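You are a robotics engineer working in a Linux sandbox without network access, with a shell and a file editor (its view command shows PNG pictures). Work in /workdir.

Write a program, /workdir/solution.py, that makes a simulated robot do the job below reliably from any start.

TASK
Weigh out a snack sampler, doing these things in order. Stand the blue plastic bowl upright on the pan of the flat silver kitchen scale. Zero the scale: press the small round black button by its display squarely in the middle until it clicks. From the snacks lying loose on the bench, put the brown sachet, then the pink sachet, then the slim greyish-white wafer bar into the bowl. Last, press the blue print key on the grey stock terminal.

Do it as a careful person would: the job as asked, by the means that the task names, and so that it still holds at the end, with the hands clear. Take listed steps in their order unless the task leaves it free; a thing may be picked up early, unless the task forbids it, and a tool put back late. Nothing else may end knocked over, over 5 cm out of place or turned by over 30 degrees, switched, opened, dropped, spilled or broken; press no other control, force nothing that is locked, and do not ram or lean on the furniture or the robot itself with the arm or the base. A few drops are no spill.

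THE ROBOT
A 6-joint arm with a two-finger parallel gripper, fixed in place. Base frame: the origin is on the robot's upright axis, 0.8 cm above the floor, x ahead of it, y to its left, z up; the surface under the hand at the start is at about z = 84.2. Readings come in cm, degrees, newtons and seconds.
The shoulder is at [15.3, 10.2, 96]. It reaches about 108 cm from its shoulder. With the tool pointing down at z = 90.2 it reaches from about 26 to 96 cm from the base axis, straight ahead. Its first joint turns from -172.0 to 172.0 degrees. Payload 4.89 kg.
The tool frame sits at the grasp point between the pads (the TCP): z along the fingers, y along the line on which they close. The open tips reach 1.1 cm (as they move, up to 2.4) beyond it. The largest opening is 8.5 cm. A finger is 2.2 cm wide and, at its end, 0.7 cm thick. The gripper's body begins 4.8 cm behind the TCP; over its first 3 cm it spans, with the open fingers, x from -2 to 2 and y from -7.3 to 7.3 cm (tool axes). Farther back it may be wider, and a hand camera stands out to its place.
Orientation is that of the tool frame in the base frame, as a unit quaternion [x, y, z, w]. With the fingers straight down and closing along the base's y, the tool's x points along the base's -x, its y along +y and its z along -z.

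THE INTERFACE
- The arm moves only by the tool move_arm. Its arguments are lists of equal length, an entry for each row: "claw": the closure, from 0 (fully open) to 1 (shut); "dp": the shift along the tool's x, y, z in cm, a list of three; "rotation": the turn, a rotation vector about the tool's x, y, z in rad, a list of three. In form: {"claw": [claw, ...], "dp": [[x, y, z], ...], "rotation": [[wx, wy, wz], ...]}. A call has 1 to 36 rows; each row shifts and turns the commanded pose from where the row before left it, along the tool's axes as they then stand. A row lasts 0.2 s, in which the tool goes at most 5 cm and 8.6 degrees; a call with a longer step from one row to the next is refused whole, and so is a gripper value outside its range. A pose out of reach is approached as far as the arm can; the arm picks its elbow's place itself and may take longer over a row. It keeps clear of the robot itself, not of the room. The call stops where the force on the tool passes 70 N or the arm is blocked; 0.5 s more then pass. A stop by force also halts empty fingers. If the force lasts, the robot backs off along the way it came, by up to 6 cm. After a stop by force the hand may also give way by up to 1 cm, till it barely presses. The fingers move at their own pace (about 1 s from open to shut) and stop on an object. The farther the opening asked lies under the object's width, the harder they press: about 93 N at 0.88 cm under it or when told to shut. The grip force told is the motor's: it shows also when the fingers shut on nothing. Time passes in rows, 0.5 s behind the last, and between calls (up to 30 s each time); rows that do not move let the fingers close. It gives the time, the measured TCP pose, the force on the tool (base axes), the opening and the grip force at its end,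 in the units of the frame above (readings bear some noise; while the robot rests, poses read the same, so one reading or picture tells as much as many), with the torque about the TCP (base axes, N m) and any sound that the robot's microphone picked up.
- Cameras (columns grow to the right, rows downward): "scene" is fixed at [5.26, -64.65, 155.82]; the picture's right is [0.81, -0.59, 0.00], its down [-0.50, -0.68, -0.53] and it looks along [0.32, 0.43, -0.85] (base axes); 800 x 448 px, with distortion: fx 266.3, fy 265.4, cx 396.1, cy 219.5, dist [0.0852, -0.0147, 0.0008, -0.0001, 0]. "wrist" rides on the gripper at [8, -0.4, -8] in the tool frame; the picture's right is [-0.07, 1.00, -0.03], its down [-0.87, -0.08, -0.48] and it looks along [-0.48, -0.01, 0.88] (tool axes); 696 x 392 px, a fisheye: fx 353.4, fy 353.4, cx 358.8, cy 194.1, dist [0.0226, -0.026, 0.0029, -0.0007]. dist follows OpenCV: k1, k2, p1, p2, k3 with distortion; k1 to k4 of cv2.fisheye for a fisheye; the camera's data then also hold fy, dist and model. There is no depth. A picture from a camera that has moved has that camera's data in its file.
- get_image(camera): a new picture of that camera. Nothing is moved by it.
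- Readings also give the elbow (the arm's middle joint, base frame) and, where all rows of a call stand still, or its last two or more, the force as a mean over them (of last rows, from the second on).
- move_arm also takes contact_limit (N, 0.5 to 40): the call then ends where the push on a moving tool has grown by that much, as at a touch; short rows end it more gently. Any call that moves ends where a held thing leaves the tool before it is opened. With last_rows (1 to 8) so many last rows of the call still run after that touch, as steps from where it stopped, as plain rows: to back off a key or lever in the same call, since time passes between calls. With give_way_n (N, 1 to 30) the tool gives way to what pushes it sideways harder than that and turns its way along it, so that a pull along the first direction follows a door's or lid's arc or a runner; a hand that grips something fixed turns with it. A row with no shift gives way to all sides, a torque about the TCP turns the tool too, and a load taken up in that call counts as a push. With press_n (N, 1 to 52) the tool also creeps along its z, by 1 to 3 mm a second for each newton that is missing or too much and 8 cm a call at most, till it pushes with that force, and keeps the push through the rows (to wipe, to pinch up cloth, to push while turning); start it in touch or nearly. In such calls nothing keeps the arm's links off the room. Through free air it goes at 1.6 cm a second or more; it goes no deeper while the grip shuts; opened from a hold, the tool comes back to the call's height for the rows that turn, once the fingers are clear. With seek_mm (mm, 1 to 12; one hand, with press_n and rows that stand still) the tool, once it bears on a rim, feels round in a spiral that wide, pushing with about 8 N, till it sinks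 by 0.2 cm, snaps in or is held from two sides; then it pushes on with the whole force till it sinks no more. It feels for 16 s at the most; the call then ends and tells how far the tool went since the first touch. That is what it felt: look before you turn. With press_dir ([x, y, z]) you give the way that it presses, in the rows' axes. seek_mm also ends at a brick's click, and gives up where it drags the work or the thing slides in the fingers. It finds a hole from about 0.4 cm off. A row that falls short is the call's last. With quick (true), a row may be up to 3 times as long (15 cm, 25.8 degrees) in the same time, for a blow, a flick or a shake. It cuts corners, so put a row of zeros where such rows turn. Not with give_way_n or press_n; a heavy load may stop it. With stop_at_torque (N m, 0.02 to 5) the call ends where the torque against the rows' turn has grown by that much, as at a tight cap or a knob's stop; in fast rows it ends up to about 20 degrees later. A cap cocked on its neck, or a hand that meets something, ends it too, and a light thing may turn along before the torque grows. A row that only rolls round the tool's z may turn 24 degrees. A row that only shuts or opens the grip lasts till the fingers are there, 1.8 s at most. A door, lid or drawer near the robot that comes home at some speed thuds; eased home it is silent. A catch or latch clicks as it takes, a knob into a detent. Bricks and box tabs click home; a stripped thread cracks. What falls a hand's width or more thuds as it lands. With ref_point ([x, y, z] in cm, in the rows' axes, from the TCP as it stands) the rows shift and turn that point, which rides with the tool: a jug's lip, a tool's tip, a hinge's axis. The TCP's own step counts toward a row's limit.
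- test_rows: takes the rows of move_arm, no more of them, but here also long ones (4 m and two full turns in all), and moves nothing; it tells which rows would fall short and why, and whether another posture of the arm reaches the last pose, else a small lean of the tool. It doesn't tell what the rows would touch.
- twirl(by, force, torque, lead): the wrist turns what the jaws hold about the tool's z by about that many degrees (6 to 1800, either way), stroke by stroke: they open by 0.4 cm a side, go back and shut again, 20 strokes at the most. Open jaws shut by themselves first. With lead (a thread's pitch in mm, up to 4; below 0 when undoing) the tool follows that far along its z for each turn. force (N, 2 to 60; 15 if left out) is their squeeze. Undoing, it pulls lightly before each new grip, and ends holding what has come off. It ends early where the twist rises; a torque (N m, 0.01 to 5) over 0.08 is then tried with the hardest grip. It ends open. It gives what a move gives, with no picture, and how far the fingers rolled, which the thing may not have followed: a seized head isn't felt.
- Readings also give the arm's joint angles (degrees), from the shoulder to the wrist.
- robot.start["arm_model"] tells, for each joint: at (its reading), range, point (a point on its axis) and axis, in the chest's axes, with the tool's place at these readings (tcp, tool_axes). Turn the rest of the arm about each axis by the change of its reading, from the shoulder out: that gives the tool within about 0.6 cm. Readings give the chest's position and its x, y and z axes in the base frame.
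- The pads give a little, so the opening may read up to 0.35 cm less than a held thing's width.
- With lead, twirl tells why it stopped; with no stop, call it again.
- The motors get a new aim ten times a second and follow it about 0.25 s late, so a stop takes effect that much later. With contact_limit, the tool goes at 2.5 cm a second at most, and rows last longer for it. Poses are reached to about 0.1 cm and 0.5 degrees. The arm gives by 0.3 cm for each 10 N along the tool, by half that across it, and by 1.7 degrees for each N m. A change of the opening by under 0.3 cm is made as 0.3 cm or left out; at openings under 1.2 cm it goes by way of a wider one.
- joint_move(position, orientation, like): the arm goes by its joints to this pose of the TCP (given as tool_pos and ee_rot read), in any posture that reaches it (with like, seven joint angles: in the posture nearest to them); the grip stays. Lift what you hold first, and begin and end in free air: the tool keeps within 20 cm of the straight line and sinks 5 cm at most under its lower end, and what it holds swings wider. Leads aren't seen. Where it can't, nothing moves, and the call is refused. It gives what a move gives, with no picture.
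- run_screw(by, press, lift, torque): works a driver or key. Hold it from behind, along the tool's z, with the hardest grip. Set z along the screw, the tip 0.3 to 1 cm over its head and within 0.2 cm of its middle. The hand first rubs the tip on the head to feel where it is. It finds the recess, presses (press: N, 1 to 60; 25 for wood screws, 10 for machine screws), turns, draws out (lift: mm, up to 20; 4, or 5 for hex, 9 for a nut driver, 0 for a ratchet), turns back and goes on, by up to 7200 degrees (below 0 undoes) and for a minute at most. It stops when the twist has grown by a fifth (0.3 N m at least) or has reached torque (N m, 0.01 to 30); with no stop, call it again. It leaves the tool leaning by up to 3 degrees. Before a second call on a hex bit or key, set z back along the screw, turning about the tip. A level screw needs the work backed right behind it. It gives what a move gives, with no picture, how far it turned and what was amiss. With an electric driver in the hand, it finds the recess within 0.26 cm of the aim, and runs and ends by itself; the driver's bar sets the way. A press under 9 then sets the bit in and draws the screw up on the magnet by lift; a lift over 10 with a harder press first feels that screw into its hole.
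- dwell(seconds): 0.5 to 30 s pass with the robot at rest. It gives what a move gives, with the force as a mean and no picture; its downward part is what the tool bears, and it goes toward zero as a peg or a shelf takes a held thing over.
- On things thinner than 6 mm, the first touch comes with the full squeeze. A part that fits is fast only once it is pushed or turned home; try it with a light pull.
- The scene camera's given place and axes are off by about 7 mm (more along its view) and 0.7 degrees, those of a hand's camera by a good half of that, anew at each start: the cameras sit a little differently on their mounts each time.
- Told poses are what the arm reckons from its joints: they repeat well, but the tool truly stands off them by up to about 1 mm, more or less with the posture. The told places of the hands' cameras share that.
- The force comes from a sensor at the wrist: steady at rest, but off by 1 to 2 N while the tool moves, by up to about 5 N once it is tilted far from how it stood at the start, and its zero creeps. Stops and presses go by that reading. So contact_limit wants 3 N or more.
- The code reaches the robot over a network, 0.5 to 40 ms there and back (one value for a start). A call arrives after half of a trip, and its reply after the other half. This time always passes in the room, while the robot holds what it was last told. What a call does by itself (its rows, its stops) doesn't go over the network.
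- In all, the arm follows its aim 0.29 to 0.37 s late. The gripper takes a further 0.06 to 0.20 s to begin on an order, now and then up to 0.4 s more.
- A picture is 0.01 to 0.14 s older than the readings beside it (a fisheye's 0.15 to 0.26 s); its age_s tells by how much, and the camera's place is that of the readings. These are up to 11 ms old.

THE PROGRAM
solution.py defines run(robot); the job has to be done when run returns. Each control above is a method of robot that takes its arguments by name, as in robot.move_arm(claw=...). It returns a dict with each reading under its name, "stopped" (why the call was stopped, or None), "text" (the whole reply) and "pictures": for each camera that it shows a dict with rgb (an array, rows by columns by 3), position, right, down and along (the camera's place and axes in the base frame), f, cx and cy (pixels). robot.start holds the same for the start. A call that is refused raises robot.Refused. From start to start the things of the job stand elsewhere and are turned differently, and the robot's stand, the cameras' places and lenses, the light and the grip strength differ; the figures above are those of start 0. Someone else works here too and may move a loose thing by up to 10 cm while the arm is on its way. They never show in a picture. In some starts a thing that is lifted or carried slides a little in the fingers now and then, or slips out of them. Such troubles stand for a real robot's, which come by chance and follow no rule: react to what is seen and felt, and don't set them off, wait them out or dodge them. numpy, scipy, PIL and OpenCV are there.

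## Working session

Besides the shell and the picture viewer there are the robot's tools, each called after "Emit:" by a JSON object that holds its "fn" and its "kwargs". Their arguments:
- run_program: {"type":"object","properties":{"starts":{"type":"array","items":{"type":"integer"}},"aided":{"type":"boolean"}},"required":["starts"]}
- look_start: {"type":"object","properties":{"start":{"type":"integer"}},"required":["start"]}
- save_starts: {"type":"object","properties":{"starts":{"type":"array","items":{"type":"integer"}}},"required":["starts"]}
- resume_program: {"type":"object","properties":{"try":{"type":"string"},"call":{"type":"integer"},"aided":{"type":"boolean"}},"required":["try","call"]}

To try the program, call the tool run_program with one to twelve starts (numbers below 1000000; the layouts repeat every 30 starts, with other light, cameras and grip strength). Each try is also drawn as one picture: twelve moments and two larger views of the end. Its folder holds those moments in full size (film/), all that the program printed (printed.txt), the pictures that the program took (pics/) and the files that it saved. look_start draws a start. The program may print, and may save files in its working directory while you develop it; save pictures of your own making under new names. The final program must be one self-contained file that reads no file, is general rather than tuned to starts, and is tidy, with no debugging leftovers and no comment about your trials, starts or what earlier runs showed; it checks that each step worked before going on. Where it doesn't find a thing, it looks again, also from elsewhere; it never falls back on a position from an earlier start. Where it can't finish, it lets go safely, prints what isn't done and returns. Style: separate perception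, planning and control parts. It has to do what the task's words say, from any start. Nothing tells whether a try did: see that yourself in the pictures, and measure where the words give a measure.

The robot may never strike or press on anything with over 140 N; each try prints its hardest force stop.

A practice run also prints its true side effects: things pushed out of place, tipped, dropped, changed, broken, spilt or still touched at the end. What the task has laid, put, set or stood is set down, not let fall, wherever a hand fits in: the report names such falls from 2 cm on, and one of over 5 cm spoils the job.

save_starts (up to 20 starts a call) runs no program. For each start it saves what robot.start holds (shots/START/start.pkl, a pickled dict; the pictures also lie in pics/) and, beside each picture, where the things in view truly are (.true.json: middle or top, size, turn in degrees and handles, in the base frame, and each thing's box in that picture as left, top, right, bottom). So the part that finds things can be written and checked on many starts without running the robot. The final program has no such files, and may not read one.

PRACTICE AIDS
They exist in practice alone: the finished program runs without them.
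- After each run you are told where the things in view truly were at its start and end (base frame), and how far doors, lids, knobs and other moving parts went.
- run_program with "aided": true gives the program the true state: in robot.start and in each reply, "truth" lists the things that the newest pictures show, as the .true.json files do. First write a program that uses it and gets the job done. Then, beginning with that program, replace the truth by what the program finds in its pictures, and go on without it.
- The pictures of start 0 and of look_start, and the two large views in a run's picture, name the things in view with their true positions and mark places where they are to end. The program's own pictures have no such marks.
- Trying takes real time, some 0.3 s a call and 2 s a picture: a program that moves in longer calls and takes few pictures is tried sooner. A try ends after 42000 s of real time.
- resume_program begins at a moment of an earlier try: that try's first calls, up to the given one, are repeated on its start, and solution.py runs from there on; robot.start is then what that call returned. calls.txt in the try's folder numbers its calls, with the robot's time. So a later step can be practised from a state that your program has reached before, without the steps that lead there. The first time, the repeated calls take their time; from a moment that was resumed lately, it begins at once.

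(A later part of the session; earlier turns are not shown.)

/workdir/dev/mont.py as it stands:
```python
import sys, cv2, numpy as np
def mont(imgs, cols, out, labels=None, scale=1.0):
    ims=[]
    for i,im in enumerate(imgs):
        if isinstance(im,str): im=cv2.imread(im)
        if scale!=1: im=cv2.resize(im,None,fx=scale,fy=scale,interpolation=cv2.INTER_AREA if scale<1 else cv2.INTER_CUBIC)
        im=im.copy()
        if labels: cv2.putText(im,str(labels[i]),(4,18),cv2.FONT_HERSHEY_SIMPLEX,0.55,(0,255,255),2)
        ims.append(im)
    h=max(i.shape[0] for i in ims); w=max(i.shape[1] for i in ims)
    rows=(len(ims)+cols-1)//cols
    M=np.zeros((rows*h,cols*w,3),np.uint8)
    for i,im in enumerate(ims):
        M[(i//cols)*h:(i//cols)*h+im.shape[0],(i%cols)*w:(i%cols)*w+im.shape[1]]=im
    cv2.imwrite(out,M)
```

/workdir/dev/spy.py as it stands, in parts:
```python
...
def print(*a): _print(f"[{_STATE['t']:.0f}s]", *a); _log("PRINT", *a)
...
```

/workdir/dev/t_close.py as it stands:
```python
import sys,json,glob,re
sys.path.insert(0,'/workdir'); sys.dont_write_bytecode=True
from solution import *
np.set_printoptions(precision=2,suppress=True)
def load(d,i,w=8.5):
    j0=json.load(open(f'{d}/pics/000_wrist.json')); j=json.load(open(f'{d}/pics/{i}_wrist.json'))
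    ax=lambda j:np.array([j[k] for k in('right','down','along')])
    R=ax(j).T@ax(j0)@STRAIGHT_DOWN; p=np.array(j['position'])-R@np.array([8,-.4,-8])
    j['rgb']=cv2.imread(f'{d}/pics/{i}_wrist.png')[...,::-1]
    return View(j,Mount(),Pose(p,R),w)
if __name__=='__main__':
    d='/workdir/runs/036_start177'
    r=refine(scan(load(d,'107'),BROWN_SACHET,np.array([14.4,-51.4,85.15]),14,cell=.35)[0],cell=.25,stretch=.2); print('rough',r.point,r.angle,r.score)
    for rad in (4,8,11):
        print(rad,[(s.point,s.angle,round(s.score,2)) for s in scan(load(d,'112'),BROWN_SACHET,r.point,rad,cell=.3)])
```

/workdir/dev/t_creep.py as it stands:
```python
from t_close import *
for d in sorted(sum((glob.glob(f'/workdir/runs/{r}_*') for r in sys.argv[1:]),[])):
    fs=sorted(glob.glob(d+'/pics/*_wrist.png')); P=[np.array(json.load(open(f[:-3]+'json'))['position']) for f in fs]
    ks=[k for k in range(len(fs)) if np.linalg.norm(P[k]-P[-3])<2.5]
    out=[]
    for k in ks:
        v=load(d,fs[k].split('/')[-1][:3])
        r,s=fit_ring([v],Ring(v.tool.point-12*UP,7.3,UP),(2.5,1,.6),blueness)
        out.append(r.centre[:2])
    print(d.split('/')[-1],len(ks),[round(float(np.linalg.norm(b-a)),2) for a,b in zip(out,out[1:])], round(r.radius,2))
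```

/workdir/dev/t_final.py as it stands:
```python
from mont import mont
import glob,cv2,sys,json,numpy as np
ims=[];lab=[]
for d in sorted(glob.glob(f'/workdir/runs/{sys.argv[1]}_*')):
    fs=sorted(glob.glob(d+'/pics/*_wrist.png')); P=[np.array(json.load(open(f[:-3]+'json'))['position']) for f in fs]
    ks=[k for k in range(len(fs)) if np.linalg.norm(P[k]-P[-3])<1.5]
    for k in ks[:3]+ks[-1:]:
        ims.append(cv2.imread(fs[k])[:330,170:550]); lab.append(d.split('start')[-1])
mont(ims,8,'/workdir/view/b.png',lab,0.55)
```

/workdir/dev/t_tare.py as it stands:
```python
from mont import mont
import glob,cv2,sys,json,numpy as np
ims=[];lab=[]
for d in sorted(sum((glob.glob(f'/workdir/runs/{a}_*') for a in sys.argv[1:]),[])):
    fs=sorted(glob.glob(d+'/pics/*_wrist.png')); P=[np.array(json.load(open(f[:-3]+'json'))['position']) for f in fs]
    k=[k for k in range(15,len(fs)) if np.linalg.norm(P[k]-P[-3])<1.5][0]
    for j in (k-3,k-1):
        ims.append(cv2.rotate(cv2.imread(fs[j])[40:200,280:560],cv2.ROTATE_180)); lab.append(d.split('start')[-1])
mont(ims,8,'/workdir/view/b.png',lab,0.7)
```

Emit:
{"fn": "run_program", "kwargs": {"starts": [249,250,251,252,253,254,255,256,257,258,259,260]}}

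```text
start 249: the program ran to its end; ended at 287 s after 194 calls; force stops 0; side effects: none; picture: runs/059_start249/film.png
truly, at the start (base frame, cm): plastic bowl middle [43.6, -21.6, 87.9], turned 152.0 degrees; kitchen scale pan top [38.3, -41.2, 86.7], turned -134.0 degrees; kitchen scale tare button middle [27.0, -38.0, 86.8], slid to -0.0 (shut 0.0, open 0.2); cocoa biscuit sachet middle [10.3, -64.2, 85.7], turned 34.0 degrees; sugar cracker sachet middle [87.2, 11.8, 85.7], turned 82.0 degrees; coconut wafer bar middle [70.7, -9.2, 85.8], turned 151.0 degrees; print key middle [75.6, -49.5, 89.2], slid to -0.0 (shut 0.0, open 0.3); vanilla wafer box middle [82.0, -19.8, 86.5], turned -151.0 degrees; checked cloth middle [65.0, -39.9, 86.9], its own corners [[71.0, -48.6, 85.1], [59.4, -48.4, 85.2], [56.2, -30.5, 85.1], [76.4, -41.2, 89.3]], 36% lying open; stock card middle [90.7, -10.8, 84.9], turned 140.0 degrees
truly, at the end (base frame, cm): plastic bowl middle [38.2, -41.1, 89.7], turned 152.0 degrees; kitchen scale pan top [38.3, -41.2, 86.7], turned -134.0 degrees; kitchen scale tare button middle [27.0, -38.0, 86.8], slid to -0.0 (shut 0.0, open 0.2); cocoa biscuit sachet middle [38.2, -41.1, 88.8]; sugar cracker sachet middle [38.3, -41.0, 90.1]; coconut wafer bar middle [38.1, -41.2, 91.7]; print key middle [75.6, -49.5, 89.2], slid to -0.0 (shut 0.0, open 0.3); save key middle [78.9, -46.0, 89.2], slid to -0.0 (shut 0.0, open 0.3); plus key middle [80.1, -50.6, 89.2], slid to -0.0 (shut 0.0, open 0.3); minus key middle [83.6, -47.0, 89.2], slid to -0.0 (shut 0.0, open 0.3); clear key middle [82.3, -42.6, 89.2], slid to -0.0 (shut 0.0, open 0.3); terminal mode slider middle [83.3, -54.6, 89.6], slid to 0.0 (shut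 0.0, open 1.6); stock terminal middle [82.6, -53.7, 90.6], turned -134.0 degrees; checked cloth middle [65.0, -39.9, 86.9], its own corners [[71.0, -48.6, 85.1], [59.4, -48.4, 85.2], [56.2, -30.5, 85.1], [76.4, -41.2, 89.3]], 36% lying open; printer lid middle [97.9, -45.8, 94.5], turned to -0.0 degrees (shut 0.0, open 105.0); stock terminal plug middle [94.4, -67.2, 101.9], turned -134.0 degrees
truly, parts that move: kitchen scale tare button slides from 0 (shut) to 2 (open) mm: -0 at the start, -0 to 1.6 on the way, -0 at the end; print key slides from 0 (shut) to 3 (open) mm: -0 at the start, -0 to 2.5 on the way, -0 at the end; clear key slides from 0 (shut) to 3 (open) mm: -0 at the start, -0 to -0 on the way, -0 at the end; save key slides from 0 (shut) to 3 (open) mm: -0 at the start, -0 to -0 on the way, -0 at the end; minus key slides from 0 (shut) to 3 (open) mm: -0 at the start, -0 to -0 on the way, -0 at the end; plus key slides from 0 (shut) to 3 (open) mm: -0 at the start, -0 to -0 on the way, -0 at the end; scanner trigger slides from 0 (shut) to 4 (open) mm: -0 at the start, -0 to -0 on the way, -0 at the end; top bench drawer slides from 0 (shut) to 495 (open) mm: 0 at the start, 0 to 0 on the way, 0 at the end
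All steps are done.

start 250: the program ran to its end; ended at 252 s after 193 calls; force stops 0; side effects: none; picture: runs/059_start250/film.png
truly, at the start (base frame, cm): plastic bowl middle [53.2, -16.6, 88.9], turned 66.0 degrees; kitchen scale pan top [39.7, -42.6, 87.7], turned -129.0 degrees; kitchen scale tare button middle [28.1, -40.4, 87.8], slid to -0.0 (shut 0.0, open 0.2); cocoa biscuit sachet middle [8.8, -57.3, 86.7], turned 1.0 degrees; sugar cracker sachet middle [83.9, 18.0, 86.7], turned -99.0 degrees; coconut wafer bar middle [73.3, 4.1, 86.8], turned -125.0 degrees; print key middle [78.1, -49.5, 90.2], slid to -0.0 (shut 0.0, open 0.3); kitchen scale middle [38.3, -41.5, 86.8], turned -129.0 degrees; checked cloth middle [67.1, -40.2, 87.9], its own corners [[73.5, -48.7, 86.1], [61.8, -48.9, 86.2], [58.1, -31.2, 86.1], [78.5, -41.2, 90.3]], 36% lying open; scanner trigger middle [51.1, -65.2, 89.2], slid to -0.0 (shut 0.0, open 0.4); barcode scanner middle [49.1, -64.6, 89.2], turned -131.0 degrees
truly, at the end (base frame, cm): plastic bowl middle [39.4, -42.3, 90.7], turned 68.0 degrees; sugar cracker sachet middle [39.3, -42.8, 91.2]; coconut wafer bar middle [39.3, -42.3, 92.5]; print key middle [78.1, -49.5, 90.2], slid to -0.0 (shut 0.0, open 0.3); save key middle [81.3, -45.9, 90.2], slid to -0.0 (shut 0.0, open 0.3); plus key middle [82.6, -50.4, 90.2], slid to -0.0 (shut 0.0, open 0.3); minus key middle [85.9, -46.7, 90.2], slid to -0.0 (shut 0.0, open 0.3); clear key middle [84.5, -42.3, 90.2], slid to -0.0 (shut 0.0, open 0.3); terminal mode slider middle [85.9, -54.4, 90.6], slid to 0.0 (shut 0.0, open 1.6); stock terminal middle [85.2, -53.5, 91.6], turned -132.0 degrees; checked cloth middle [67.1, -40.2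, 87.9], its own corners [[73.5, -48.7, 86.1], [61.8, -48.9, 86.2], [58.1, -31.2, 86.1], [78.5, -41.2, 90.3]], 36% lying open; terminal power switch middle [90.5, -49.2, 90.6], slid to 1.6 (shut 0.0, open 1.6); printer lid middle [100.2, -45.0, 95.5], turned to -0.0 degrees (shut 0.0, open 105.0); stock terminal plug middle [97.5, -66.5, 102.9], turned -132.0 degrees; stock terminal cord middle [92.6, -67.3, 89.5]; vanilla wafer box middle [80.9, -21.1, 87.5], turned -173.0 degrees
truly, parts that move: kitchen scale tare button slides from 0 (shut) to 2 (open) mm: -0 at the start, -0 to 0.2 on the way, -0 at the end; print key slides from 0 (shut) to 3 (open) mm: -0 at the start, -0 to 2.6 on the way, -0 at the end; scanner trigger slides from 0 (shut) to 4 (open) mm: -0 at the start, -0 to -0 on the way, -0 at the end; top bench drawer slides from 0 (shut) to 495 (open) mm: 0 at the start, 0 to 0 on the way, 0 at the end; save key slides from 0 (shut) to 3 (open) mm: -0 at the start, -0 to -0 on the way, -0 at the end; clear key slides from 0 (shut) to 3 (open) mm: -0 at the start, -0 to -0 on the way, -0 at the end; plus key slides from 0 (shut) to 3 (open) mm: -0 at the start, -0 to -0 on the way, -0 at the end; minus key slides from 0 (shut) to 3 (open) mm: -0 at the start, -0 to -0 on the way, -0 at the end
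All steps are done.

start 251: the program ran to its end; ended at 297 s after 194 calls; force stops 0; side effects: none; picture: runs/059_start251/film.png
truly, at the start (base frame, cm): plastic bowl middle [47.0, -16.9, 88.1], turned -149.0 degrees; kitchen scale pan top [30.7, -43.7, 86.9], turned -139.0 degrees; kitchen scale tare button middle [19.7, -39.5, 87.0], slid to -0.0 (shut 0.0, open 0.2); cocoa biscuit sachet middle [9.1, -44.1, 85.9], turned -12.0 degrees; sugar cracker sachet middle [71.4, -12.9, 85.9], turned 130.0 degrees; coconut wafer bar middle [55.6, -6.8, 86.0], turned -124.0 degrees; print key middle [67.4, -54.9, 89.4], slid to -0.0 (shut 0.0, open 0.3)
truly, at the end (base frame, cm): plastic bowl middle [30.6, -43.6, 89.9], turned -148.0 degrees; cocoa biscuit sachet middle [30.7, -43.7, 89.0]; sugar cracker sachet middle [30.4, -43.4, 90.3]; coconut wafer bar middle [30.5, -43.6, 92.0]; print key middle [67.4, -54.9, 89.4], slid to -0.0 (shut 0.0, open 0.3); plus key middle [71.8, -56.4, 89.4], slid to -0.0 (shut 0.0, open 0.3); save key middle [71.1, -51.8, 89.4], slid to -0.0 (shut 0.0, open 0.3); minus key middle [75.6, -53.2, 89.4], slid to -0.0 (shut 0.0, open 0.3); terminal mode slider middle [74.6, -60.7, 89.8], slid to 0.0 (shut 0.0, open 1.6); clear key middle [74.7, -48.6, 89.4], slid to -0.0 (shut 0.0, open 0.3); stock terminal middle [74.0, -59.8, 90.8], turned -139.0 degrees; terminal power switch middle [79.8, -56.3, 89.8], slid to 1.6 (shut 0.0, open 1.6); checked cloth middle [57.7, -44.3, 87.1], its own corners [[62.9, -53.5, 85.3], [51.4, -52.3, 85.4], [49.9, -34.1, 85.3], [68.9, -46.7, 89.5]], 36% lying open; printer lid middle [89.9, -53.3, 94.7], turned to -0.0 degrees (shut 0.0, open 105.0); stock terminal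 plug middle [84.5, -74.3, 102.1], turned -139.0 degrees; vanilla wafer box middle [76.0, -29.1, 86.7], turned -136.0 degrees
truly, parts that move: kitchen scale tare button slides from 0 (shut) to 2 (open) mm: -0 at the start, -0 to 2 on the way, -0 at the end; print key slides from 0 (shut) to 3 (open) mm: -0 at the start, -0 to 3 on the way, -0 at the end; scanner trigger slides from 0 (shut) to 4 (open) mm: -0 at the start, -0 to -0 on the way, -0 at the end; top bench drawer slides from 0 (shut) to 495 (open) mm: 0 at the start, 0 to 0 on the way, 0 at the end; save key slides from 0 (shut) to 3 (open) mm: -0 at the start, -0 to -0 on the way, -0 at the end; clear key slides from 0 (shut) to 3 (open) mm: -0 at the start, -0 to -0 on the way, -0 at the end; plus key slides from 0 (shut) to 3 (open) mm: -0 at the start, -0 to -0 on the way, -0 at the end; second bench drawer slides from 0 (shut) to 495 (open) mm: 0 at the start, 0 to 0 on the way, 0 at the end
All steps are done.

start 252: the program ran to its end; ended at 269 s after 202 calls; force stops 0; side effects: none; picture: runs/059_start252/film.png
truly, at the start (base frame, cm): plastic bowl middle [51.7, -22.1, 87.9], turned 34.0 degrees; kitchen scale pan top [38.2, -40.2, 86.7], turned -137.0 degrees; kitchen scale tare button middle [27.1, -36.4, 86.8], slid to -0.0 (shut 0.0, open 0.2); cocoa biscuit sachet middle [11.9, -46.9, 85.7], turned 23.0 degrees; sugar cracker sachet middle [95.7, 3.6, 85.7], turned 25.0 degrees; coconut wafer bar middle [63.5, -7.8, 85.8], turned 172.0 degrees; print key middle [75.8, -51.0, 89.2], slid to -0.0 (shut 0.0, open 0.3); kitchen scale middle [37.0, -38.9, 85.8], turned -137.0 degrees; checked cloth middle [65.8, -40.7, 86.9], its own corners [[71.3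, -49.8, 85.2], [59.7, -48.8, 85.2], [57.7, -30.7, 85.2], [77.1, -42.8, 89.3]], 36% lying open; scanner trigger middle [48.8, -65.2, 88.2], slid to -0.0 (shut 0.0, open 0.4); barcode scanner middle [47.8, -63.4, 88.2], turned -176.0 degrees
truly, at the end (base frame, cm): plastic bowl middle [38.5, -40.2, 89.7], turned 35.0 degrees; cocoa biscuit sachet middle [38.5, -40.2, 88.8]; sugar cracker sachet middle [38.6, -40.0, 90.2]; coconut wafer bar middle [38.4, -40.3, 91.8]; print key middle [75.8, -51.0, 89.2], slid to -0.0 (shut 0.0, open 0.3); save key middle [79.3, -47.8, 89.2], slid to -0.0 (shut 0.0, open 0.3); plus key middle [80.2, -52.4, 89.2], slid to -0.0 (shut 0.0, open 0.3); minus key middle [83.9, -49.1, 89.2], slid to -0.0 (shut 0.0, open 0.3); clear key middle [82.9, -44.6, 89.2], slid to -0.0 (shut 0.0, open 0.3); terminal mode slider middle [83.1, -56.7, 89.6], slid to 0.0 (shut 0.0, open 1.6); stock terminal middle [82.5, -55.7, 90.6], turned -138.0 degrees; checked cloth middle [65.8, -40.7, 86.9], its own corners [[71.3, -49.8, 85.2], [59.7, -48.8, 85.2], [57.7, -30.7, 85.2], [77.1, -42.8, 89.3]], 36% lying open; terminal power switch middle [88.2, -52.0, 89.6], slid to 1.6 (shut 0.0, open 1.6); printer lid middle [98.2, -48.9, 94.5], turned to -0.0 degrees (shut 0.0, open 105.0); stock terminal plug middle [93.3, -69.9, 101.9], turned -138.0 degrees; stock terminal cord middle [88.4, -70.3, 88.5]
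truly, parts that move: kitchen scale tare button slides from 0 (shut) to 2 (open) mm: -0 at the start, -0 to 1.3 on the way, -0 at the end; print key slides from 0 (shut) to 3 (open) mm: -0 at the start, -0 to 3 on the way, -0 at the end; scanner trigger slides from 0 (shut) to 4 (open) mm: -0 at the start, -0 to -0 on the way, -0 at the end; save key slides from 0 (shut) to 3 (open) mm: -0 at the start, -0 to -0 on the way, -0 at the end; clear key slides from 0 (shut) to 3 (open) mm: -0 at the start, -0 to -0 on the way, -0 at the end; plus key slides from 0 (shut) to 3 (open) mm: -0 at the start, -0 to -0 on the way, -0 at the end; minus key slides from 0 (shut) to 3 (open) mm: -0 at the start, -0 to -0 on the way, -0 at the end; top bench drawer slides from 0 (shut) to 495 (open) mm: 0 at the start, 0 to 0 on the way, 0 at the end
Setback while trying to put the brown sachet into the bowl: the brown sachet isn't where it was seen
All steps are done.

start 253: the program ran to its end; ended at 299 s after 212 calls; force stops 0; side effects: none; picture: runs/059_start253/film.png
truly, at the start (base frame, cm): plastic bowl middle [49.2, -22.7, 88.8], turned -6.0 degrees; kitchen scale pan top [39.3, -44.7, 87.5], turned -131.0 degrees; kitchen scale tare button middle [27.8, -42.0, 87.6], slid to -0.0 (shut 0.0, open 0.2); cocoa biscuit sachet middle [16.1, -68.6, 86.5], turned -155.0 degrees; sugar cracker sachet middle [65.8, 3.9, 86.5], turned 160.0 degrees; coconut wafer bar middle [79.8, 1.7, 86.6], turned 145.0 degrees; print key middle [77.5, -51.7, 90.0], slid to -0.0 (shut 0.0, open 0.3)
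truly, at the end (base frame, cm): plastic bowl middle [39.5, -44.9, 90.6], turned -9.0 degrees; kitchen scale pan top [39.3, -44.7, 87.5], turned -131.0 degrees; kitchen scale tare button middle [27.8, -42.0, 87.6], slid to -0.0 (shut 0.0, open 0.2); cocoa biscuit sachet middle [39.2, -44.7, 89.6]; sugar cracker sachet middle [39.4, -44.8, 90.9]; coconut wafer bar middle [39.5, -45.0, 92.6]; print key middle [77.5, -51.7, 90.0], slid to -0.0 (shut 0.0, open 0.3); save key middle [80.8, -48.2, 90.0], slid to -0.0 (shut 0.0, open 0.3); plus key middle [82.0, -52.7, 90.0], slid to -0.0 (shut 0.0, open 0.3); minus key middle [85.4, -49.0, 90.0], slid to -0.0 (shut 0.0, open 0.3); clear key middle [84.0, -44.6, 90.0], slid to -0.0 (shut 0.0, open 0.3); terminal mode slider middle [85.3, -56.7, 90.4], slid to 0.0 (shut 0.0, open 1.6); stock terminal middle [84.6, -55.8, 91.4], turned -132.0 degrees; checked cloth middle [66.6, -42.3, 87.7], its own corners [[72.9, -50.9, 86.0], [61.3, -51.0, 86.1], [57.6, -33.2, 86.0], [78.0, -43.4, 90.1]], 36% lying open; terminal power switch middle [90.0, -51.6, 90.4], slid to 1.6 (shut 0.0, open 1.6); printer lid middle [99.7, -47.4, 95.3], turned to -0.0 degrees (shut 0.0, open 105.0)
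truly, parts that move: kitchen scale tare button slides from 0 (shut) to 2 (open) mm: -0 at the start, -0 to 0.7 on the way, -0 at the end; print key slides from 0 (shut) to 3 (open) mm: -0 at the start, -0 to 2.9 on the way, -0 at the end; scanner trigger slides from 0 (shut) to 4 (open) mm: -0 at the start, -0 to -0 on the way, -0 at the end; top bench drawer slides from 0 (shut) to 495 (open) mm: 0 at the start, 0 to 0 on the way, 0 at the end; save key slides from 0 (shut) to 3 (open) mm: -0 at the start, -0 to -0 on the way, -0 at the end; clear key slides from 0 (shut) to 3 (open) mm: -0 at the start, -0 to -0 on the way, -0 at the end; plus key slides from 0 (shut) to 3 (open) mm: -0 at the start, -0 to -0 on the way, -0 at the end; foot charging pin slides from 0 (shut) to 3 (open) mm: -0 at the start, -0 to -0 on the way, -0 at the end
All steps are done.

start 254: the program ran to its end; ended at 295 s after 231 calls; force stops 0; side effects: none; picture: runs/059_start254/film.png
truly, at the start (base frame, cm): plastic bowl middle [43.6, -17.9, 87.5], turned -44.0 degrees; kitchen scale pan top [36.2, -40.2, 86.3], turned -135.0 degrees; kitchen scale tare button middle [25.0, -36.6, 86.4], slid to -0.0 (shut 0.0, open 0.2); cocoa biscuit sachet middle [13.5, -59.2, 85.3], turned 121.0 degrees; sugar cracker sachet middle [83.6, 6.7, 85.3], turned 177.0 degrees; coconut wafer bar middle [64.8, -8.3, 85.4], turned -3.0 degrees; print key middle [74.2, -47.1, 88.8], slid to -0.0 (shut 0.0, open 0.3); checked cloth middle [63.5, -37.6, 86.5], its own corners [[69.7, -46.2, 84.7], [58.0, -46.2, 84.8], [54.6, -28.4, 84.7], [74.9, -38.8, 88.9]], 36% lying open; kitchen scale middle [34.9, -38.9, 85.4], turned -135.0 degrees; save key middle [77.5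, -43.6, 88.8], slid to -0.0 (shut 0.0, open 0.3); clear key middle [80.8, -40.1, 88.8], slid to -0.0 (shut 0.0, open 0.3); vanilla wafer box middle [81.1, -18.5, 86.1], turned -119.0 degrees; plus key middle [78.7, -48.1, 88.8], slid to -0.0 (shut 0.0, open 0.3)
truly, at the end (base frame, cm): plastic bowl middle [36.2, -39.9, 89.3], turned -42.0 degrees; cocoa biscuit sachet middle [36.0, -39.8, 88.4]; sugar cracker sachet middle [36.2, -40.5, 89.8]; coconut wafer bar middle [36.3, -39.9, 91.4]; print key middle [74.2, -47.1, 88.8], slid to -0.0 (shut 0.0, open 0.3); plus key middle [78.7, -48.1, 88.8], slid to -0.0 (shut 0.0, open 0.3); save key middle [77.5, -43.6, 88.8], slid to -0.0 (shut 0.0, open 0.3); minus key middle [82.2, -44.5, 88.8], slid to -0.0 (shut 0.0, open 0.3); terminal mode slider middle [82.0, -52.1, 89.2], slid to 0.0 (shut 0.0, open 1.6); clear key middle [80.8, -40.1, 88.8], slid to -0.0 (shut 0.0, open 0.3); stock terminal middle [81.3, -51.2, 90.2], turned -133.0 degrees; terminal power switch middle [86.7, -47.1, 89.2], slid to 1.6 (shut 0.0, open 1.6); checked cloth middle [63.5, -37.6, 86.5], its own corners [[69.7, -46.2, 84.7], [58.0, -46.2, 84.8], [54.6, -28.4, 84.7], [74.9, -38.8, 88.9]], 36% lying open; printer lid middle [96.5, -43.1, 94.1], turned to -0.0 degrees (shut 0.0, open 105.0); stock terminal plug middle [93.3, -64.5, 101.5], turned -133.0 degrees; vanilla wafer box middle [81.1, -18.5, 86.1], turned -119.0 degrees
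truly, parts that move: kitchen scale tare button slides from 0 (shut) to 2 (open) mm: -0 at the start, -0 to 0.9 on the way, -0 at the end; print key slides from 0 (shut) to 3 (open) mm: -0 at the start, -0 to 2.9 on the way, -0 at the end; save key slides from 0 (shut) to 3 (open) mm: -0 at the start, -0 to -0 on the way, -0 at the end; clear key slides from 0 (shut) to 3 (open) mm: -0 at the start, -0 to -0 on the way, -0 at the end; plus key slides from 0 (shut) to 3 (open) mm: -0 at the start, -0 to -0 on the way, -0 at the end; scanner trigger slides from 0 (shut) to 4 (open) mm: -0 at the start, -0 to -0 on the way, -0 at the end; minus key slides from 0 (shut) to 3 (open) mm: -0 at the start, -0 to -0 on the way, -0 at the end; terminal power switch slides from 0 (shut) to 16 (open) mm: 16 at the start, 16 to 16 on the way, 16 at the end
Setback while trying to stand the bowl on the scale: the bowl isn't where it stood
All steps are done.

start 255: the program ran to its end; ended at 283 s after 206 calls; force stops 0; side effects: none; picture: runs/059_start255/film.png
truly, at the start (base frame, cm): plastic bowl middle [44.8, -9.3, 87.4], turned -8.0 degrees; kitchen scale pan top [36.8, -35.3, 86.1], turned -135.0 degrees; kitchen scale tare button middle [25.6, -31.9, 86.2], slid to -0.0 (shut 0.0, open 0.2); cocoa biscuit sachet middle [6.3, -58.1, 85.2], turned 100.0 degrees; sugar cracker sachet middle [93.6, 7.2, 85.2], turned -109.0 degrees; coconut wafer bar middle [62.0, -0.2, 85.2], turned 172.0 degrees; print key middle [74.4, -43.8, 88.6], slid to -0.0 (shut 0.0, open 0.3); kitchen scale middle [35.5, -34.0, 85.2], turned -135.0 degrees; scanner trigger middle [40.0, -58.2, 87.6], slid to -0.0 (shut 0.0, open 0.4)
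truly, at the end (base frame, cm): plastic bowl middle [37.0, -35.3, 89.2], turned -8.0 degrees; kitchen scale tare button middle [25.6, -31.9, 86.2], slid to -0.0 (shut 0.0, open 0.2); cocoa biscuit sachet middle [36.9, -35.2, 88.3]; sugar cracker sachet middle [37.0, -35.8, 89.6]; coconut wafer bar middle [36.9, -35.3, 91.1]; print key middle [74.4, -43.8, 88.6], slid to -0.0 (shut 0.0, open 0.3); plus key middle [78.9, -44.9, 88.6], slid to -0.0 (shut 0.0, open 0.3); save key middle [77.8, -40.3, 88.6], slid to -0.0 (shut 0.0, open 0.3); minus key middle [82.4, -41.3, 88.6], slid to -0.0 (shut 0.0, open 0.3); terminal mode slider middle [82.0, -49.0, 89.1], slid to 0.0 (shut 0.0, open 1.6); clear key middle [81.1, -36.9, 88.6], slid to -0.0 (shut 0.0, open 0.3); stock terminal middle [81.4, -48.1, 90.1], turned -134.0 degrees; terminal power switch middle [86.9, -44.0, 89.1], slid to 1.6 (shut 0.0, open 1.6); checked cloth middle [63.8, -34.1, 86.4], its own corners [[69.8, -42.9, 84.6], [58.2, -42.6, 84.7], [55.1, -24.7, 84.6], [75.2, -35.5, 88.7]], 36% lying open; printer lid middle [96.7, -40.2, 94.0], turned to -0.0 degrees (shut 0.0, open 105.0); stock terminal plug middle [93.1, -61.6, 101.3], turned -134.0 degrees
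truly, parts that move: kitchen scale tare button slides from 0 (shut) to 2 (open) mm: -0 at the start, -0 to 0.9 on the way, -0 at the end; print key slides from 0 (shut) to 3 (open) mm: -0 at the start, -0 to 1.9 on the way, -0 at the end; scanner trigger slides from 0 (shut) to 4 (open) mm: -0 at the start, -0 to -0 on the way, -0 at the end; top bench drawer slides from 0 (shut) to 495 (open) mm: 0 at the start, 0 to 0 on the way, 0 at the end; save key slides from 0 (shut) to 3 (open) mm: -0 at the start, -0 to -0 on the way, -0 at the end; clear key slides from 0 (shut) to 3 (open) mm: -0 at the start, -0 to -0 on the way, -0 at the end; plus key slides from 0 (shut) to 3 (open) mm: -0 at the start, -0 to -0 on the way, -0 at the end; minus key slides from 0 (shut) to 3 (open) mm: -0 at the start, -0 to -0 on the way, -0 at the end
Setback while trying to stand the bowl on the scale: the bowl isn't where it stood
All steps are done.

start 256: the program ran to its end; ended at 264 s after 193 calls; force stops 0; side effects: none; picture: runs/059_start256/film.png
truly, at the start (base frame, cm): plastic bowl middle [55.5, -14.2, 88.4], turned -53.0 degrees; kitchen scale pan top [45.9, -37.4, 87.2], turned -129.0 degrees; kitchen scale tare button middle [34.3, -35.2, 87.3], slid to -0.0 (shut 0.0, open 0.2); cocoa biscuit sachet middle [14.1, -53.4, 86.2], turned -36.0 degrees; sugar cracker sachet middle [91.2, 15.8, 86.2], turned 135.0 degrees; coconut wafer bar middle [76.8, -0.9, 86.3], turned 123.0 degrees; print key middle [83.7, -43.0, 89.7], slid to -0.0 (shut 0.0, open 0.3); kitchen scale middle [44.5, -36.3, 86.3], turned -129.0 degrees; checked cloth middle [72.5, -34.1, 87.4], its own corners [[79.1, -42.4, 85.6], [67.4, -42.9, 85.7], [63.1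, -25.3, 85.6], [83.9, -34.7, 89.8]], 36% lying open; vanilla wafer box middle [84.7, -14.2, 87.0], turned -91.0 degrees
truly, at the end (base frame, cm): plastic bowl middle [46.1, -37.4, 90.2], turned -52.0 degrees; kitchen scale pan top [45.9, -37.4, 87.2], turned -129.0 degrees; kitchen scale tare button middle [34.3, -35.2, 87.3], slid to -0.0 (shut 0.0, open 0.2); cocoa biscuit sachet middle [46.0, -37.4, 89.3]; sugar cracker sachet middle [46.1, -37.1, 90.7]; coconut wafer bar middle [46.1, -37.3, 92.2]; print key middle [83.7, -43.0, 89.7], slid to -0.0 (shut 0.0, open 0.3); save key middle [86.8, -39.3, 89.7], slid to -0.0 (shut 0.0, open 0.3); plus key middle [88.2, -43.8, 89.7], slid to -0.0 (shut 0.0, open 0.3); minus key middle [91.5, -40.0, 89.7], slid to -0.0 (shut 0.0, open 0.3); clear key middle [89.9, -35.7, 89.7], slid to -0.0 (shut 0.0, open 0.3); terminal mode slider middle [91.7, -47.7, 90.1], slid to 0.0 (shut 0.0, open 1.6); stock terminal middle [91.0, -46.8, 91.1], turned -130.0 degrees; checked cloth middle [72.5, -34.1, 87.4], its own corners [[79.1, -42.4, 85.6], [67.4, -42.9, 85.7], [63.1, -25.3, 85.6], [83.9, -34.7, 89.8]], 36% lying open; terminal power switch middle [96.1, -42.4, 90.1], slid to 1.6 (shut 0.0, open 1.6); printer lid middle [105.7, -37.9, 95.0], turned to -0.0 degrees (shut 0.0, open 105.0)
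truly, parts that move: kitchen scale tare button slides from 0 (shut) to 2 (open) mm: -0 at the start, -0 to 1.2 on the way, -0 at the end; print key slides from 0 (shut) to 3 (open) mm: -0 at the start, -0 to 3 on the way, -0 at the end; scanner trigger slides from 0 (shut) to 4 (open) mm: -0 at the start, -0 to -0 on the way, -0 at the end; top bench drawer slides from 0 (shut) to 495 (open) mm: 0 at the start, 0 to 0 on the way, 0 at the end; save key slides from 0 (shut) to 3 (open) mm: -0 at the start, -0 to -0 on the way, -0 at the end; clear key slides from 0 (shut) to 3 (open) mm: -0 at the start, -0 to -0 on the way, -0 at the end; plus key slides from 0 (shut) to 3 (open) mm: -0 at the start, -0 to -0 on the way, -0 at the end; minus key slides from 0 (shut) to 3 (open) mm: -0 at the start, -0 to -0 on the way, -0 at the end
All steps are done.

start 257: the program ran to its end; ended at 246 s after 193 calls; force stops 0; side effects: none; picture: runs/059_start257/film.png
truly, at the start (base frame, cm): plastic bowl middle [51.1, -12.8, 88.5], turned 120.0 degrees; kitchen scale pan top [41.1, -32.8, 87.2], turned -127.0 degrees; kitchen scale tare button middle [29.5, -30.9, 87.3], slid to -0.0 (shut 0.0, open 0.2); cocoa biscuit sachet middle [23.9, -56.9, 86.3], turned -59.0 degrees; sugar cracker sachet middle [74.4, 19.5, 86.3], turned -53.0 degrees; coconut wafer bar middle [56.5, 8.0, 86.3], turned -41.0 degrees; print key middle [79.3, -37.5, 89.7], slid to -0.0 (shut 0.0, open 0.3)
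truly, at the end (base frame, cm): plastic bowl middle [40.8, -32.7, 90.3], turned 122.0 degrees; cocoa biscuit sachet middle [40.9, -32.8, 89.3]; sugar cracker sachet middle [40.7, -33.2, 90.7]; coconut wafer bar middle [40.7, -32.9, 92.1]; print key middle [79.3, -37.5, 89.7], slid to -0.0 (shut 0.0, open 0.3); plus key middle [83.8, -38.3, 89.7], slid to -0.0 (shut 0.0, open 0.3); save key middle [82.3, -33.8, 89.7], slid to -0.0 (shut 0.0, open 0.3); minus key middle [87.0, -34.4, 89.7], slid to -0.0 (shut 0.0, open 0.3); terminal mode slider middle [87.4, -42.0, 90.2], slid to 0.0 (shut 0.0, open 1.6); clear key middle [85.3, -30.1, 89.7], slid to -0.0 (shut 0.0, open 0.3); stock terminal middle [86.6, -41.2, 91.2], turned -129.0 degrees; terminal power switch middle [91.7, -36.7, 90.2], slid to 1.6 (shut 0.0, open 1.6); checked cloth middle [67.9, -28.8, 87.4], its own corners [[74.6, -37.0, 85.7], [63.0, -37.8, 85.8], [58.3, -20.3, 85.7], [79.3, -29.3, 89.8]], 36% lying open; foot charging pin middle [69.8, -50.2, 87.4], slid to -0.0 (shut 0.0, open 0.3); printer lid middle [101.1, -32.0, 95.0], turned to -0.0 degrees (shut 0.0, open 105.0); stock terminal plug middle [99.5, -53.6, 102.4], turned -129.0 degrees
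truly, parts that move: kitchen scale tare button slides from 0 (shut) to 2 (open) mm: -0 at the start, -0 to 1.4 on the way, -0 at the end; print key slides from 0 (shut) to 3 (open) mm: -0 at the start, -0 to 2 on the way, -0 at the end; scanner trigger slides from 0 (shut) to 4 (open) mm: -0 at the start, -0 to -0 on the way, -0 at the end; top bench drawer slides from 0 (shut) to 495 (open) mm: 0 at the start, 0 to 0 on the way, 0 at the end; save key slides from 0 (shut) to 3 (open) mm: -0 at the start, -0 to -0 on the way, -0 at the end; clear key slides from 0 (shut) to 3 (open) mm: -0 at the start, -0 to -0 on the way, -0 at the end; plus key slides from 0 (shut) to 3 (open) mm: -0 at the start, -0 to -0 on the way, -0 at the end; minus key slides from 0 (shut) to 3 (open) mm: -0 at the start, -0 to -0 on the way, -0 at the end
All steps are done.

start 258: the program ran to its end; ended at 246 s after 193 calls; force stops 0; side effects: none; picture: runs/059_start258/film.png
truly, at the start (base frame, cm): plastic bowl middle [50.0, -17.4, 88.1], turned 131.0 degrees; kitchen scale pan top [37.6, -38.9, 86.8], turned -133.0 degrees; kitchen scale tare button middle [26.2, -35.9, 86.9], slid to -0.0 (shut 0.0, open 0.2); cocoa biscuit sachet middle [19.5, -51.9, 85.9], turned -175.0 degrees; sugar cracker sachet middle [79.8, 8.3, 85.9], turned 7.0 degrees; coconut wafer bar middle [44.3, -6.7, 85.9], turned 149.0 degrees; print key middle [75.8, -43.5, 89.3], slid to -0.0 (shut 0.0, open 0.3); checked cloth middle [64.5, -34.7, 87.1], its own corners [[71.2, -42.9, 85.3], [59.5, -43.6, 85.4], [55.0, -26.0, 85.3], [75.9, -35.2, 89.4]], 36% lying open; kitchen scale middle [36.2, -37.7, 85.9], turned -133.0 degrees; save key middle [78.9, -39.8,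 89.3], slid to -0.0 (shut 0.0, open 0.3); clear key middle [81.9, -36.1, 89.3], slid to -0.0 (shut 0.0, open 0.3); vanilla wafer box middle [79.0, -11.6, 86.6], turned -121.0 degrees; plus key middle [80.3, -44.3, 89.3], slid to -0.0 (shut 0.0, open 0.3)
truly, at the end (base frame, cm): plastic bowl middle [37.5, -38.8, 89.9], turned 129.0 degrees; cocoa biscuit sachet middle [37.3, -38.7, 89.0]; sugar cracker sachet middle [37.5, -38.6, 90.3]; coconut wafer bar middle [37.6, -38.8, 91.9]; print key middle [75.8, -43.5, 89.3], slid to -0.0 (shut 0.0, open 0.3); plus key middle [80.3, -44.3, 89.3], slid to -0.0 (shut 0.0, open 0.3); save key middle [78.9, -39.8, 89.3], slid to -0.0 (shut 0.0, open 0.3); minus key middle [83.5, -40.4, 89.3], slid to -0.0 (shut 0.0, open 0.3); terminal mode slider middle [83.8, -48.1, 89.8], slid to 0.0 (shut 0.0, open 1.6); clear key middle [81.9, -36.1, 89.3], slid to -0.0 (shut 0.0, open 0.3); stock terminal middle [83.1, -47.2, 90.8], turned -130.0 degrees; terminal power switch middle [88.2, -42.7, 89.8], slid to 1.6 (shut 0.0, open 1.6); checked cloth middle [64.5, -34.7, 87.1], its own corners [[71.2, -42.9, 85.3], [59.5, -43.6, 85.4], [55.0, -26.0, 85.3], [75.9, -35.2, 89.4]], 36% lying open; foot charging pin middle [66.2, -56.0, 87.0], slid to -0.0 (shut 0.0, open 0.3); printer lid middle [97.7, -38.1, 94.7], turned to -0.0 degrees (shut 0.0, open 105.0); stock terminal plug middle [95.9, -59.7, 102.0], turned -130.0 degrees
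truly, parts that move: kitchen scale tare button slides from 0 (shut) to 2 (open) mm: -0 at the start, -0 to 0.4 on the way, -0 at the end; print key slides from 0 (shut) to 3 (open) mm: -0 at the start, -0 to 3 on the way, -0 at the end; save key slides from 0 (shut) to 3 (open) mm: -0 at the start, -0 to -0 on the way, -0 at the end; clear key slides from 0 (shut) to 3 (open) mm: -0 at the start, -0 to -0 on the way, -0 at the end; plus key slides from 0 (shut) to 3 (open) mm: -0 at the start, -0 to -0 on the way, -0 at the end; scanner trigger slides from 0 (shut) to 4 (open) mm: -0 at the start, -0 to -0 on the way, -0 at the end; minus key slides from 0 (shut) to 3 (open) mm: -0 at the start, -0 to -0 on the way, -0 at the end; top bench drawer slides from 0 (shut) to 495 (open) mm: 0 at the start, 0 to 0 on the way, 0 at the end
All steps are done.

start 259: the program ran to its end; ended at 249 s after 193 calls; force stops 0; side effects: none; picture: runs/059_start259/film.png
truly, at the start (base frame, cm): plastic bowl middle [44.7, -21.0, 88.6], turned 88.0 degrees; kitchen scale pan top [35.3, -45.3, 87.4], turned -141.0 degrees; kitchen scale tare button middle [24.5, -40.6, 87.5], slid to -0.0 (shut 0.0, open 0.2); cocoa biscuit sachet middle [1.6, -69.4, 86.4], turned 35.0 degrees; sugar cracker sachet middle [84.5, -7.0, 86.4], turned 144.0 degrees; coconut wafer bar middle [81.8, -20.0, 86.5], turned -151.0 degrees; print key middle [70.8, -58.2, 89.9], slid to -0.0 (shut 0.0, open 0.3); kitchen scale middle [34.2, -43.9, 86.5], turned -141.0 degrees; chocolate wafer box middle [22.4, -74.5, 87.2], turned -161.0 degrees; scanner trigger middle [38.8, -69.8, 88.9], slid to -0.0 (shut 0.0, open 0.4); barcode scanner middle [37.6, -68.2, 88.9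], turned -166.0 degrees
truly, at the end (base frame, cm): plastic bowl middle [35.4, -45.3, 90.4], turned 89.0 degrees; kitchen scale pan top [35.3, -45.3, 87.4], turned -141.0 degrees; kitchen scale tare button middle [24.5, -40.6, 87.5], slid to -0.0 (shut 0.0, open 0.2); cocoa biscuit sachet middle [35.4, -45.3, 89.5]; sugar cracker sachet middle [35.5, -45.0, 90.9]; coconut wafer bar middle [35.2, -45.2, 92.4]; print key middle [70.8, -58.2, 89.9], slid to -0.0 (shut 0.0, open 0.3); save key middle [74.5, -55.2, 89.9], slid to -0.0 (shut 0.0, open 0.3); plus key middle [75.1, -59.9, 89.9], slid to -0.0 (shut 0.0, open 0.3); minus key middle [79.0, -56.8, 89.9], slid to -0.0 (shut 0.0, open 0.3); clear key middle [78.3, -52.2, 89.9], slid to -0.0 (shut 0.0, open 0.3); terminal mode slider middle [77.7, -64.3, 90.3], slid to 0.0 (shut 0.0, open 1.6); stock terminal middle [77.2, -63.3, 91.3], turned -141.0 degrees; checked cloth middle [61.5, -47.3, 87.6], its own corners [[66.4, -56.7, 85.8], [54.8, -55.0, 85.9], [54.0, -36.8, 85.8], [72.6, -50.1, 90.0]], 36% lying open; terminal power switch middle [83.1, -60.0, 90.3], slid to 1.6 (shut 0.0, open 1.6); printer lid middle [93.3, -57.5, 95.2], turned to -0.0 degrees (shut 0.0, open 105.0)
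truly, parts that move: kitchen scale tare button slides from 0 (shut) to 2 (open) mm: -0 at the start, -0 to 0.9 on the way, -0 at the end; print key slides from 0 (shut) to 3 (open) mm: -0 at the start, -0 to 2.7 on the way, -0 at the end; scanner trigger slides from 0 (shut) to 4 (open) mm: -0 at the start, -0 to -0 on the way, -0 at the end; top bench drawer slides from 0 (shut) to 495 (open) mm: 0 at the start, 0 to 0 on the way, 0 at the end; save key slides from 0 (shut) to 3 (open) mm: -0 at the start, -0 to -0 on the way, -0 at the end; clear key slides from 0 (shut) to 3 (open) mm: -0 at the start, -0 to -0 on the way, -0 at the end; plus key slides from 0 (shut) to 3 (open) mm: -0 at the start, -0 to -0 on the way, -0 at the end; ink pad lid turns from 0 (shut) to 170 (open) degrees: -0 at the start, -0 to -0 on the way, -0 at the end
All steps are done.

start 260: the program ran to its end; ended at 276 s after 193 calls; force stops 0; side effects: none; picture: runs/059_start260/film.png
truly, at the start (base frame, cm): plastic bowl middle [51.2, -8.6, 88.3], turned 7.0 degrees; kitchen scale pan top [44.7, -35.2, 87.0], turned -128.0 degrees; kitchen scale tare button middle [33.1, -33.2, 87.2], slid to -0.0 (shut 0.0, open 0.2); cocoa biscuit sachet middle [17.6, -54.0, 86.1], turned -65.0 degrees; sugar cracker sachet middle [78.5, 15.4, 86.1], turned -33.0 degrees; coconut wafer bar middle [63.3, 2.3, 86.1], turned -146.0 degrees; print key middle [82.3, -40.7, 89.6], slid to -0.0 (shut 0.0, open 0.3); kitchen scale middle [43.3, -34.1, 86.1], turned -128.0 degrees
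truly, at the end (base frame, cm): plastic bowl middle [45.0, -35.2, 90.1], turned 4.0 degrees; kitchen scale pan top [44.7, -35.2, 87.0], turned -128.0 degrees; kitchen scale tare button middle [33.1, -33.2, 87.2], slid to -0.0 (shut 0.0, open 0.2); cocoa biscuit sachet middle [45.0, -35.3, 89.2]; sugar cracker sachet middle [44.9, -35.0, 90.5]; coconut wafer bar middle [44.9, -35.3, 92.0]; print key middle [82.3, -40.7, 89.6], slid to -0.0 (shut 0.0, open 0.3); save key middle [85.4, -37.1, 89.6], slid to -0.0 (shut 0.0, open 0.3); plus key middle [86.8, -41.6, 89.6], slid to -0.0 (shut 0.0, open 0.3); minus key middle [90.0, -37.8, 89.6], slid to -0.0 (shut 0.0, open 0.3); clear key middle [88.5, -33.4, 89.6], slid to -0.0 (shut 0.0, open 0.3); terminal mode slider middle [90.2, -45.4, 90.0], slid to 0.0 (shut 0.0, open 1.6); stock terminal middle [89.5, -44.6, 91.0], turned -131.0 degrees; checked cloth middle [71.1, -31.7, 87.3], its own corners [[77.6, -40.1, 85.5], [66.0, -40.6, 85.6], [61.8, -22.9, 85.5], [82.5, -32.4, 89.7]], 36% lying open; terminal power switch middle [94.7, -40.2, 90.0], slid to 1.6 (shut 0.0, open 1.6); printer lid middle [104.3, -35.8, 94.9], turned to -0.0 degrees (shut 0.0, open 105.0)
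truly, parts that move: kitchen scale tare button slides from 0 (shut) to 2 (open) mm: -0 at the start, -0 to 1.3 on the way, -0 at the end; print key slides from 0 (shut) to 3 (open) mm: -0 at the start, -0 to 3 on the way, -0 at the end; scanner trigger slides from 0 (shut) to 4 (open) mm: -0 at the start, -0 to -0 on the way, -0 at the end; top bench drawer slides from 0 (shut) to 495 (open) mm: 0 at the start, 0 to 0 on the way, 0 at the end; save key slides from 0 (shut) to 3 (open) mm: -0 at the start, -0 to -0 on the way, -0 at the end; clear key slides from 0 (shut) to 3 (open) mm: -0 at the start, -0 to -0 on the way, -0 at the end; plus key slides from 0 (shut) to 3 (open) mm: -0 at the start, -0 to -0 on the way, -0 at the end; ink pad lid turns from 0 (shut) to 170 (open) degrees: -0 at the start, -0 to -0 on the way, -0 at the end
All steps are done.
```

```bash
cd /workdir/dev && python t_final.py '05[89]' && cp ../view/b.png ../view/final059.png && python t_tare.py '05[89]' && cp ../view/b.png ../view/tare059.png && python t_creep.py '05[89]'; python - <<'E'
from mont import mont
import glob,cv2
ims=[];lab=[]
for r,lo,hi in (('059_start254',8,115),('059_start255',44,92),('058_start214',8,60)):
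    for f in sorted(glob.glob(f'/workdir/runs/{r}/pics/*_wrist.png')):
        n=int(f.split('/')[-1][:3])
        if lo<=n<=hi: ims.append(cv2.imread(f)); lab.append(r[-3:]+':'+str(n))
print(len(ims))
mont(ims,7,'/workdir/view/b.png',lab,0.36)
E
```

```text
058_start147 4 [0.01, 0.02, 0.02] 7.46
058_start214 4 [0.04, 0.02, 0.05] 7.52
058_start227 4 [0.07, 0.02, 0.04] 7.13
058_start237 4 [0.02, 0.02, 0.05] 7.51
059_start249 4 [0.04, 0.03, 0.02] 7.04
059_start250 4 [0.07, 0.03, 0.07] 7.44
059_start251 4 [0.04, 0.02, 0.01] 7.46
059_start252 4 [0.02, 0.03, 0.03] 7.63
059_start253 1 [] 7.3
059_start254 4 [0.01, 0.03, 0.01] 7.12
059_start255 4 [0.06, 0.02, 0.03] 7.58
059_start256 4 [0.05, 0.04, 0.01] 7.57
059_start257 4 [0.03, 0.03, 0.03] 7.45
059_start258 4 [0.03, 0.02, 0.01] 7.79
059_start259 4 [0.02, 0.02, 0.03] 7.1
059_start260 4 [0.04, 0.04, 0.0] 7.46
40
```

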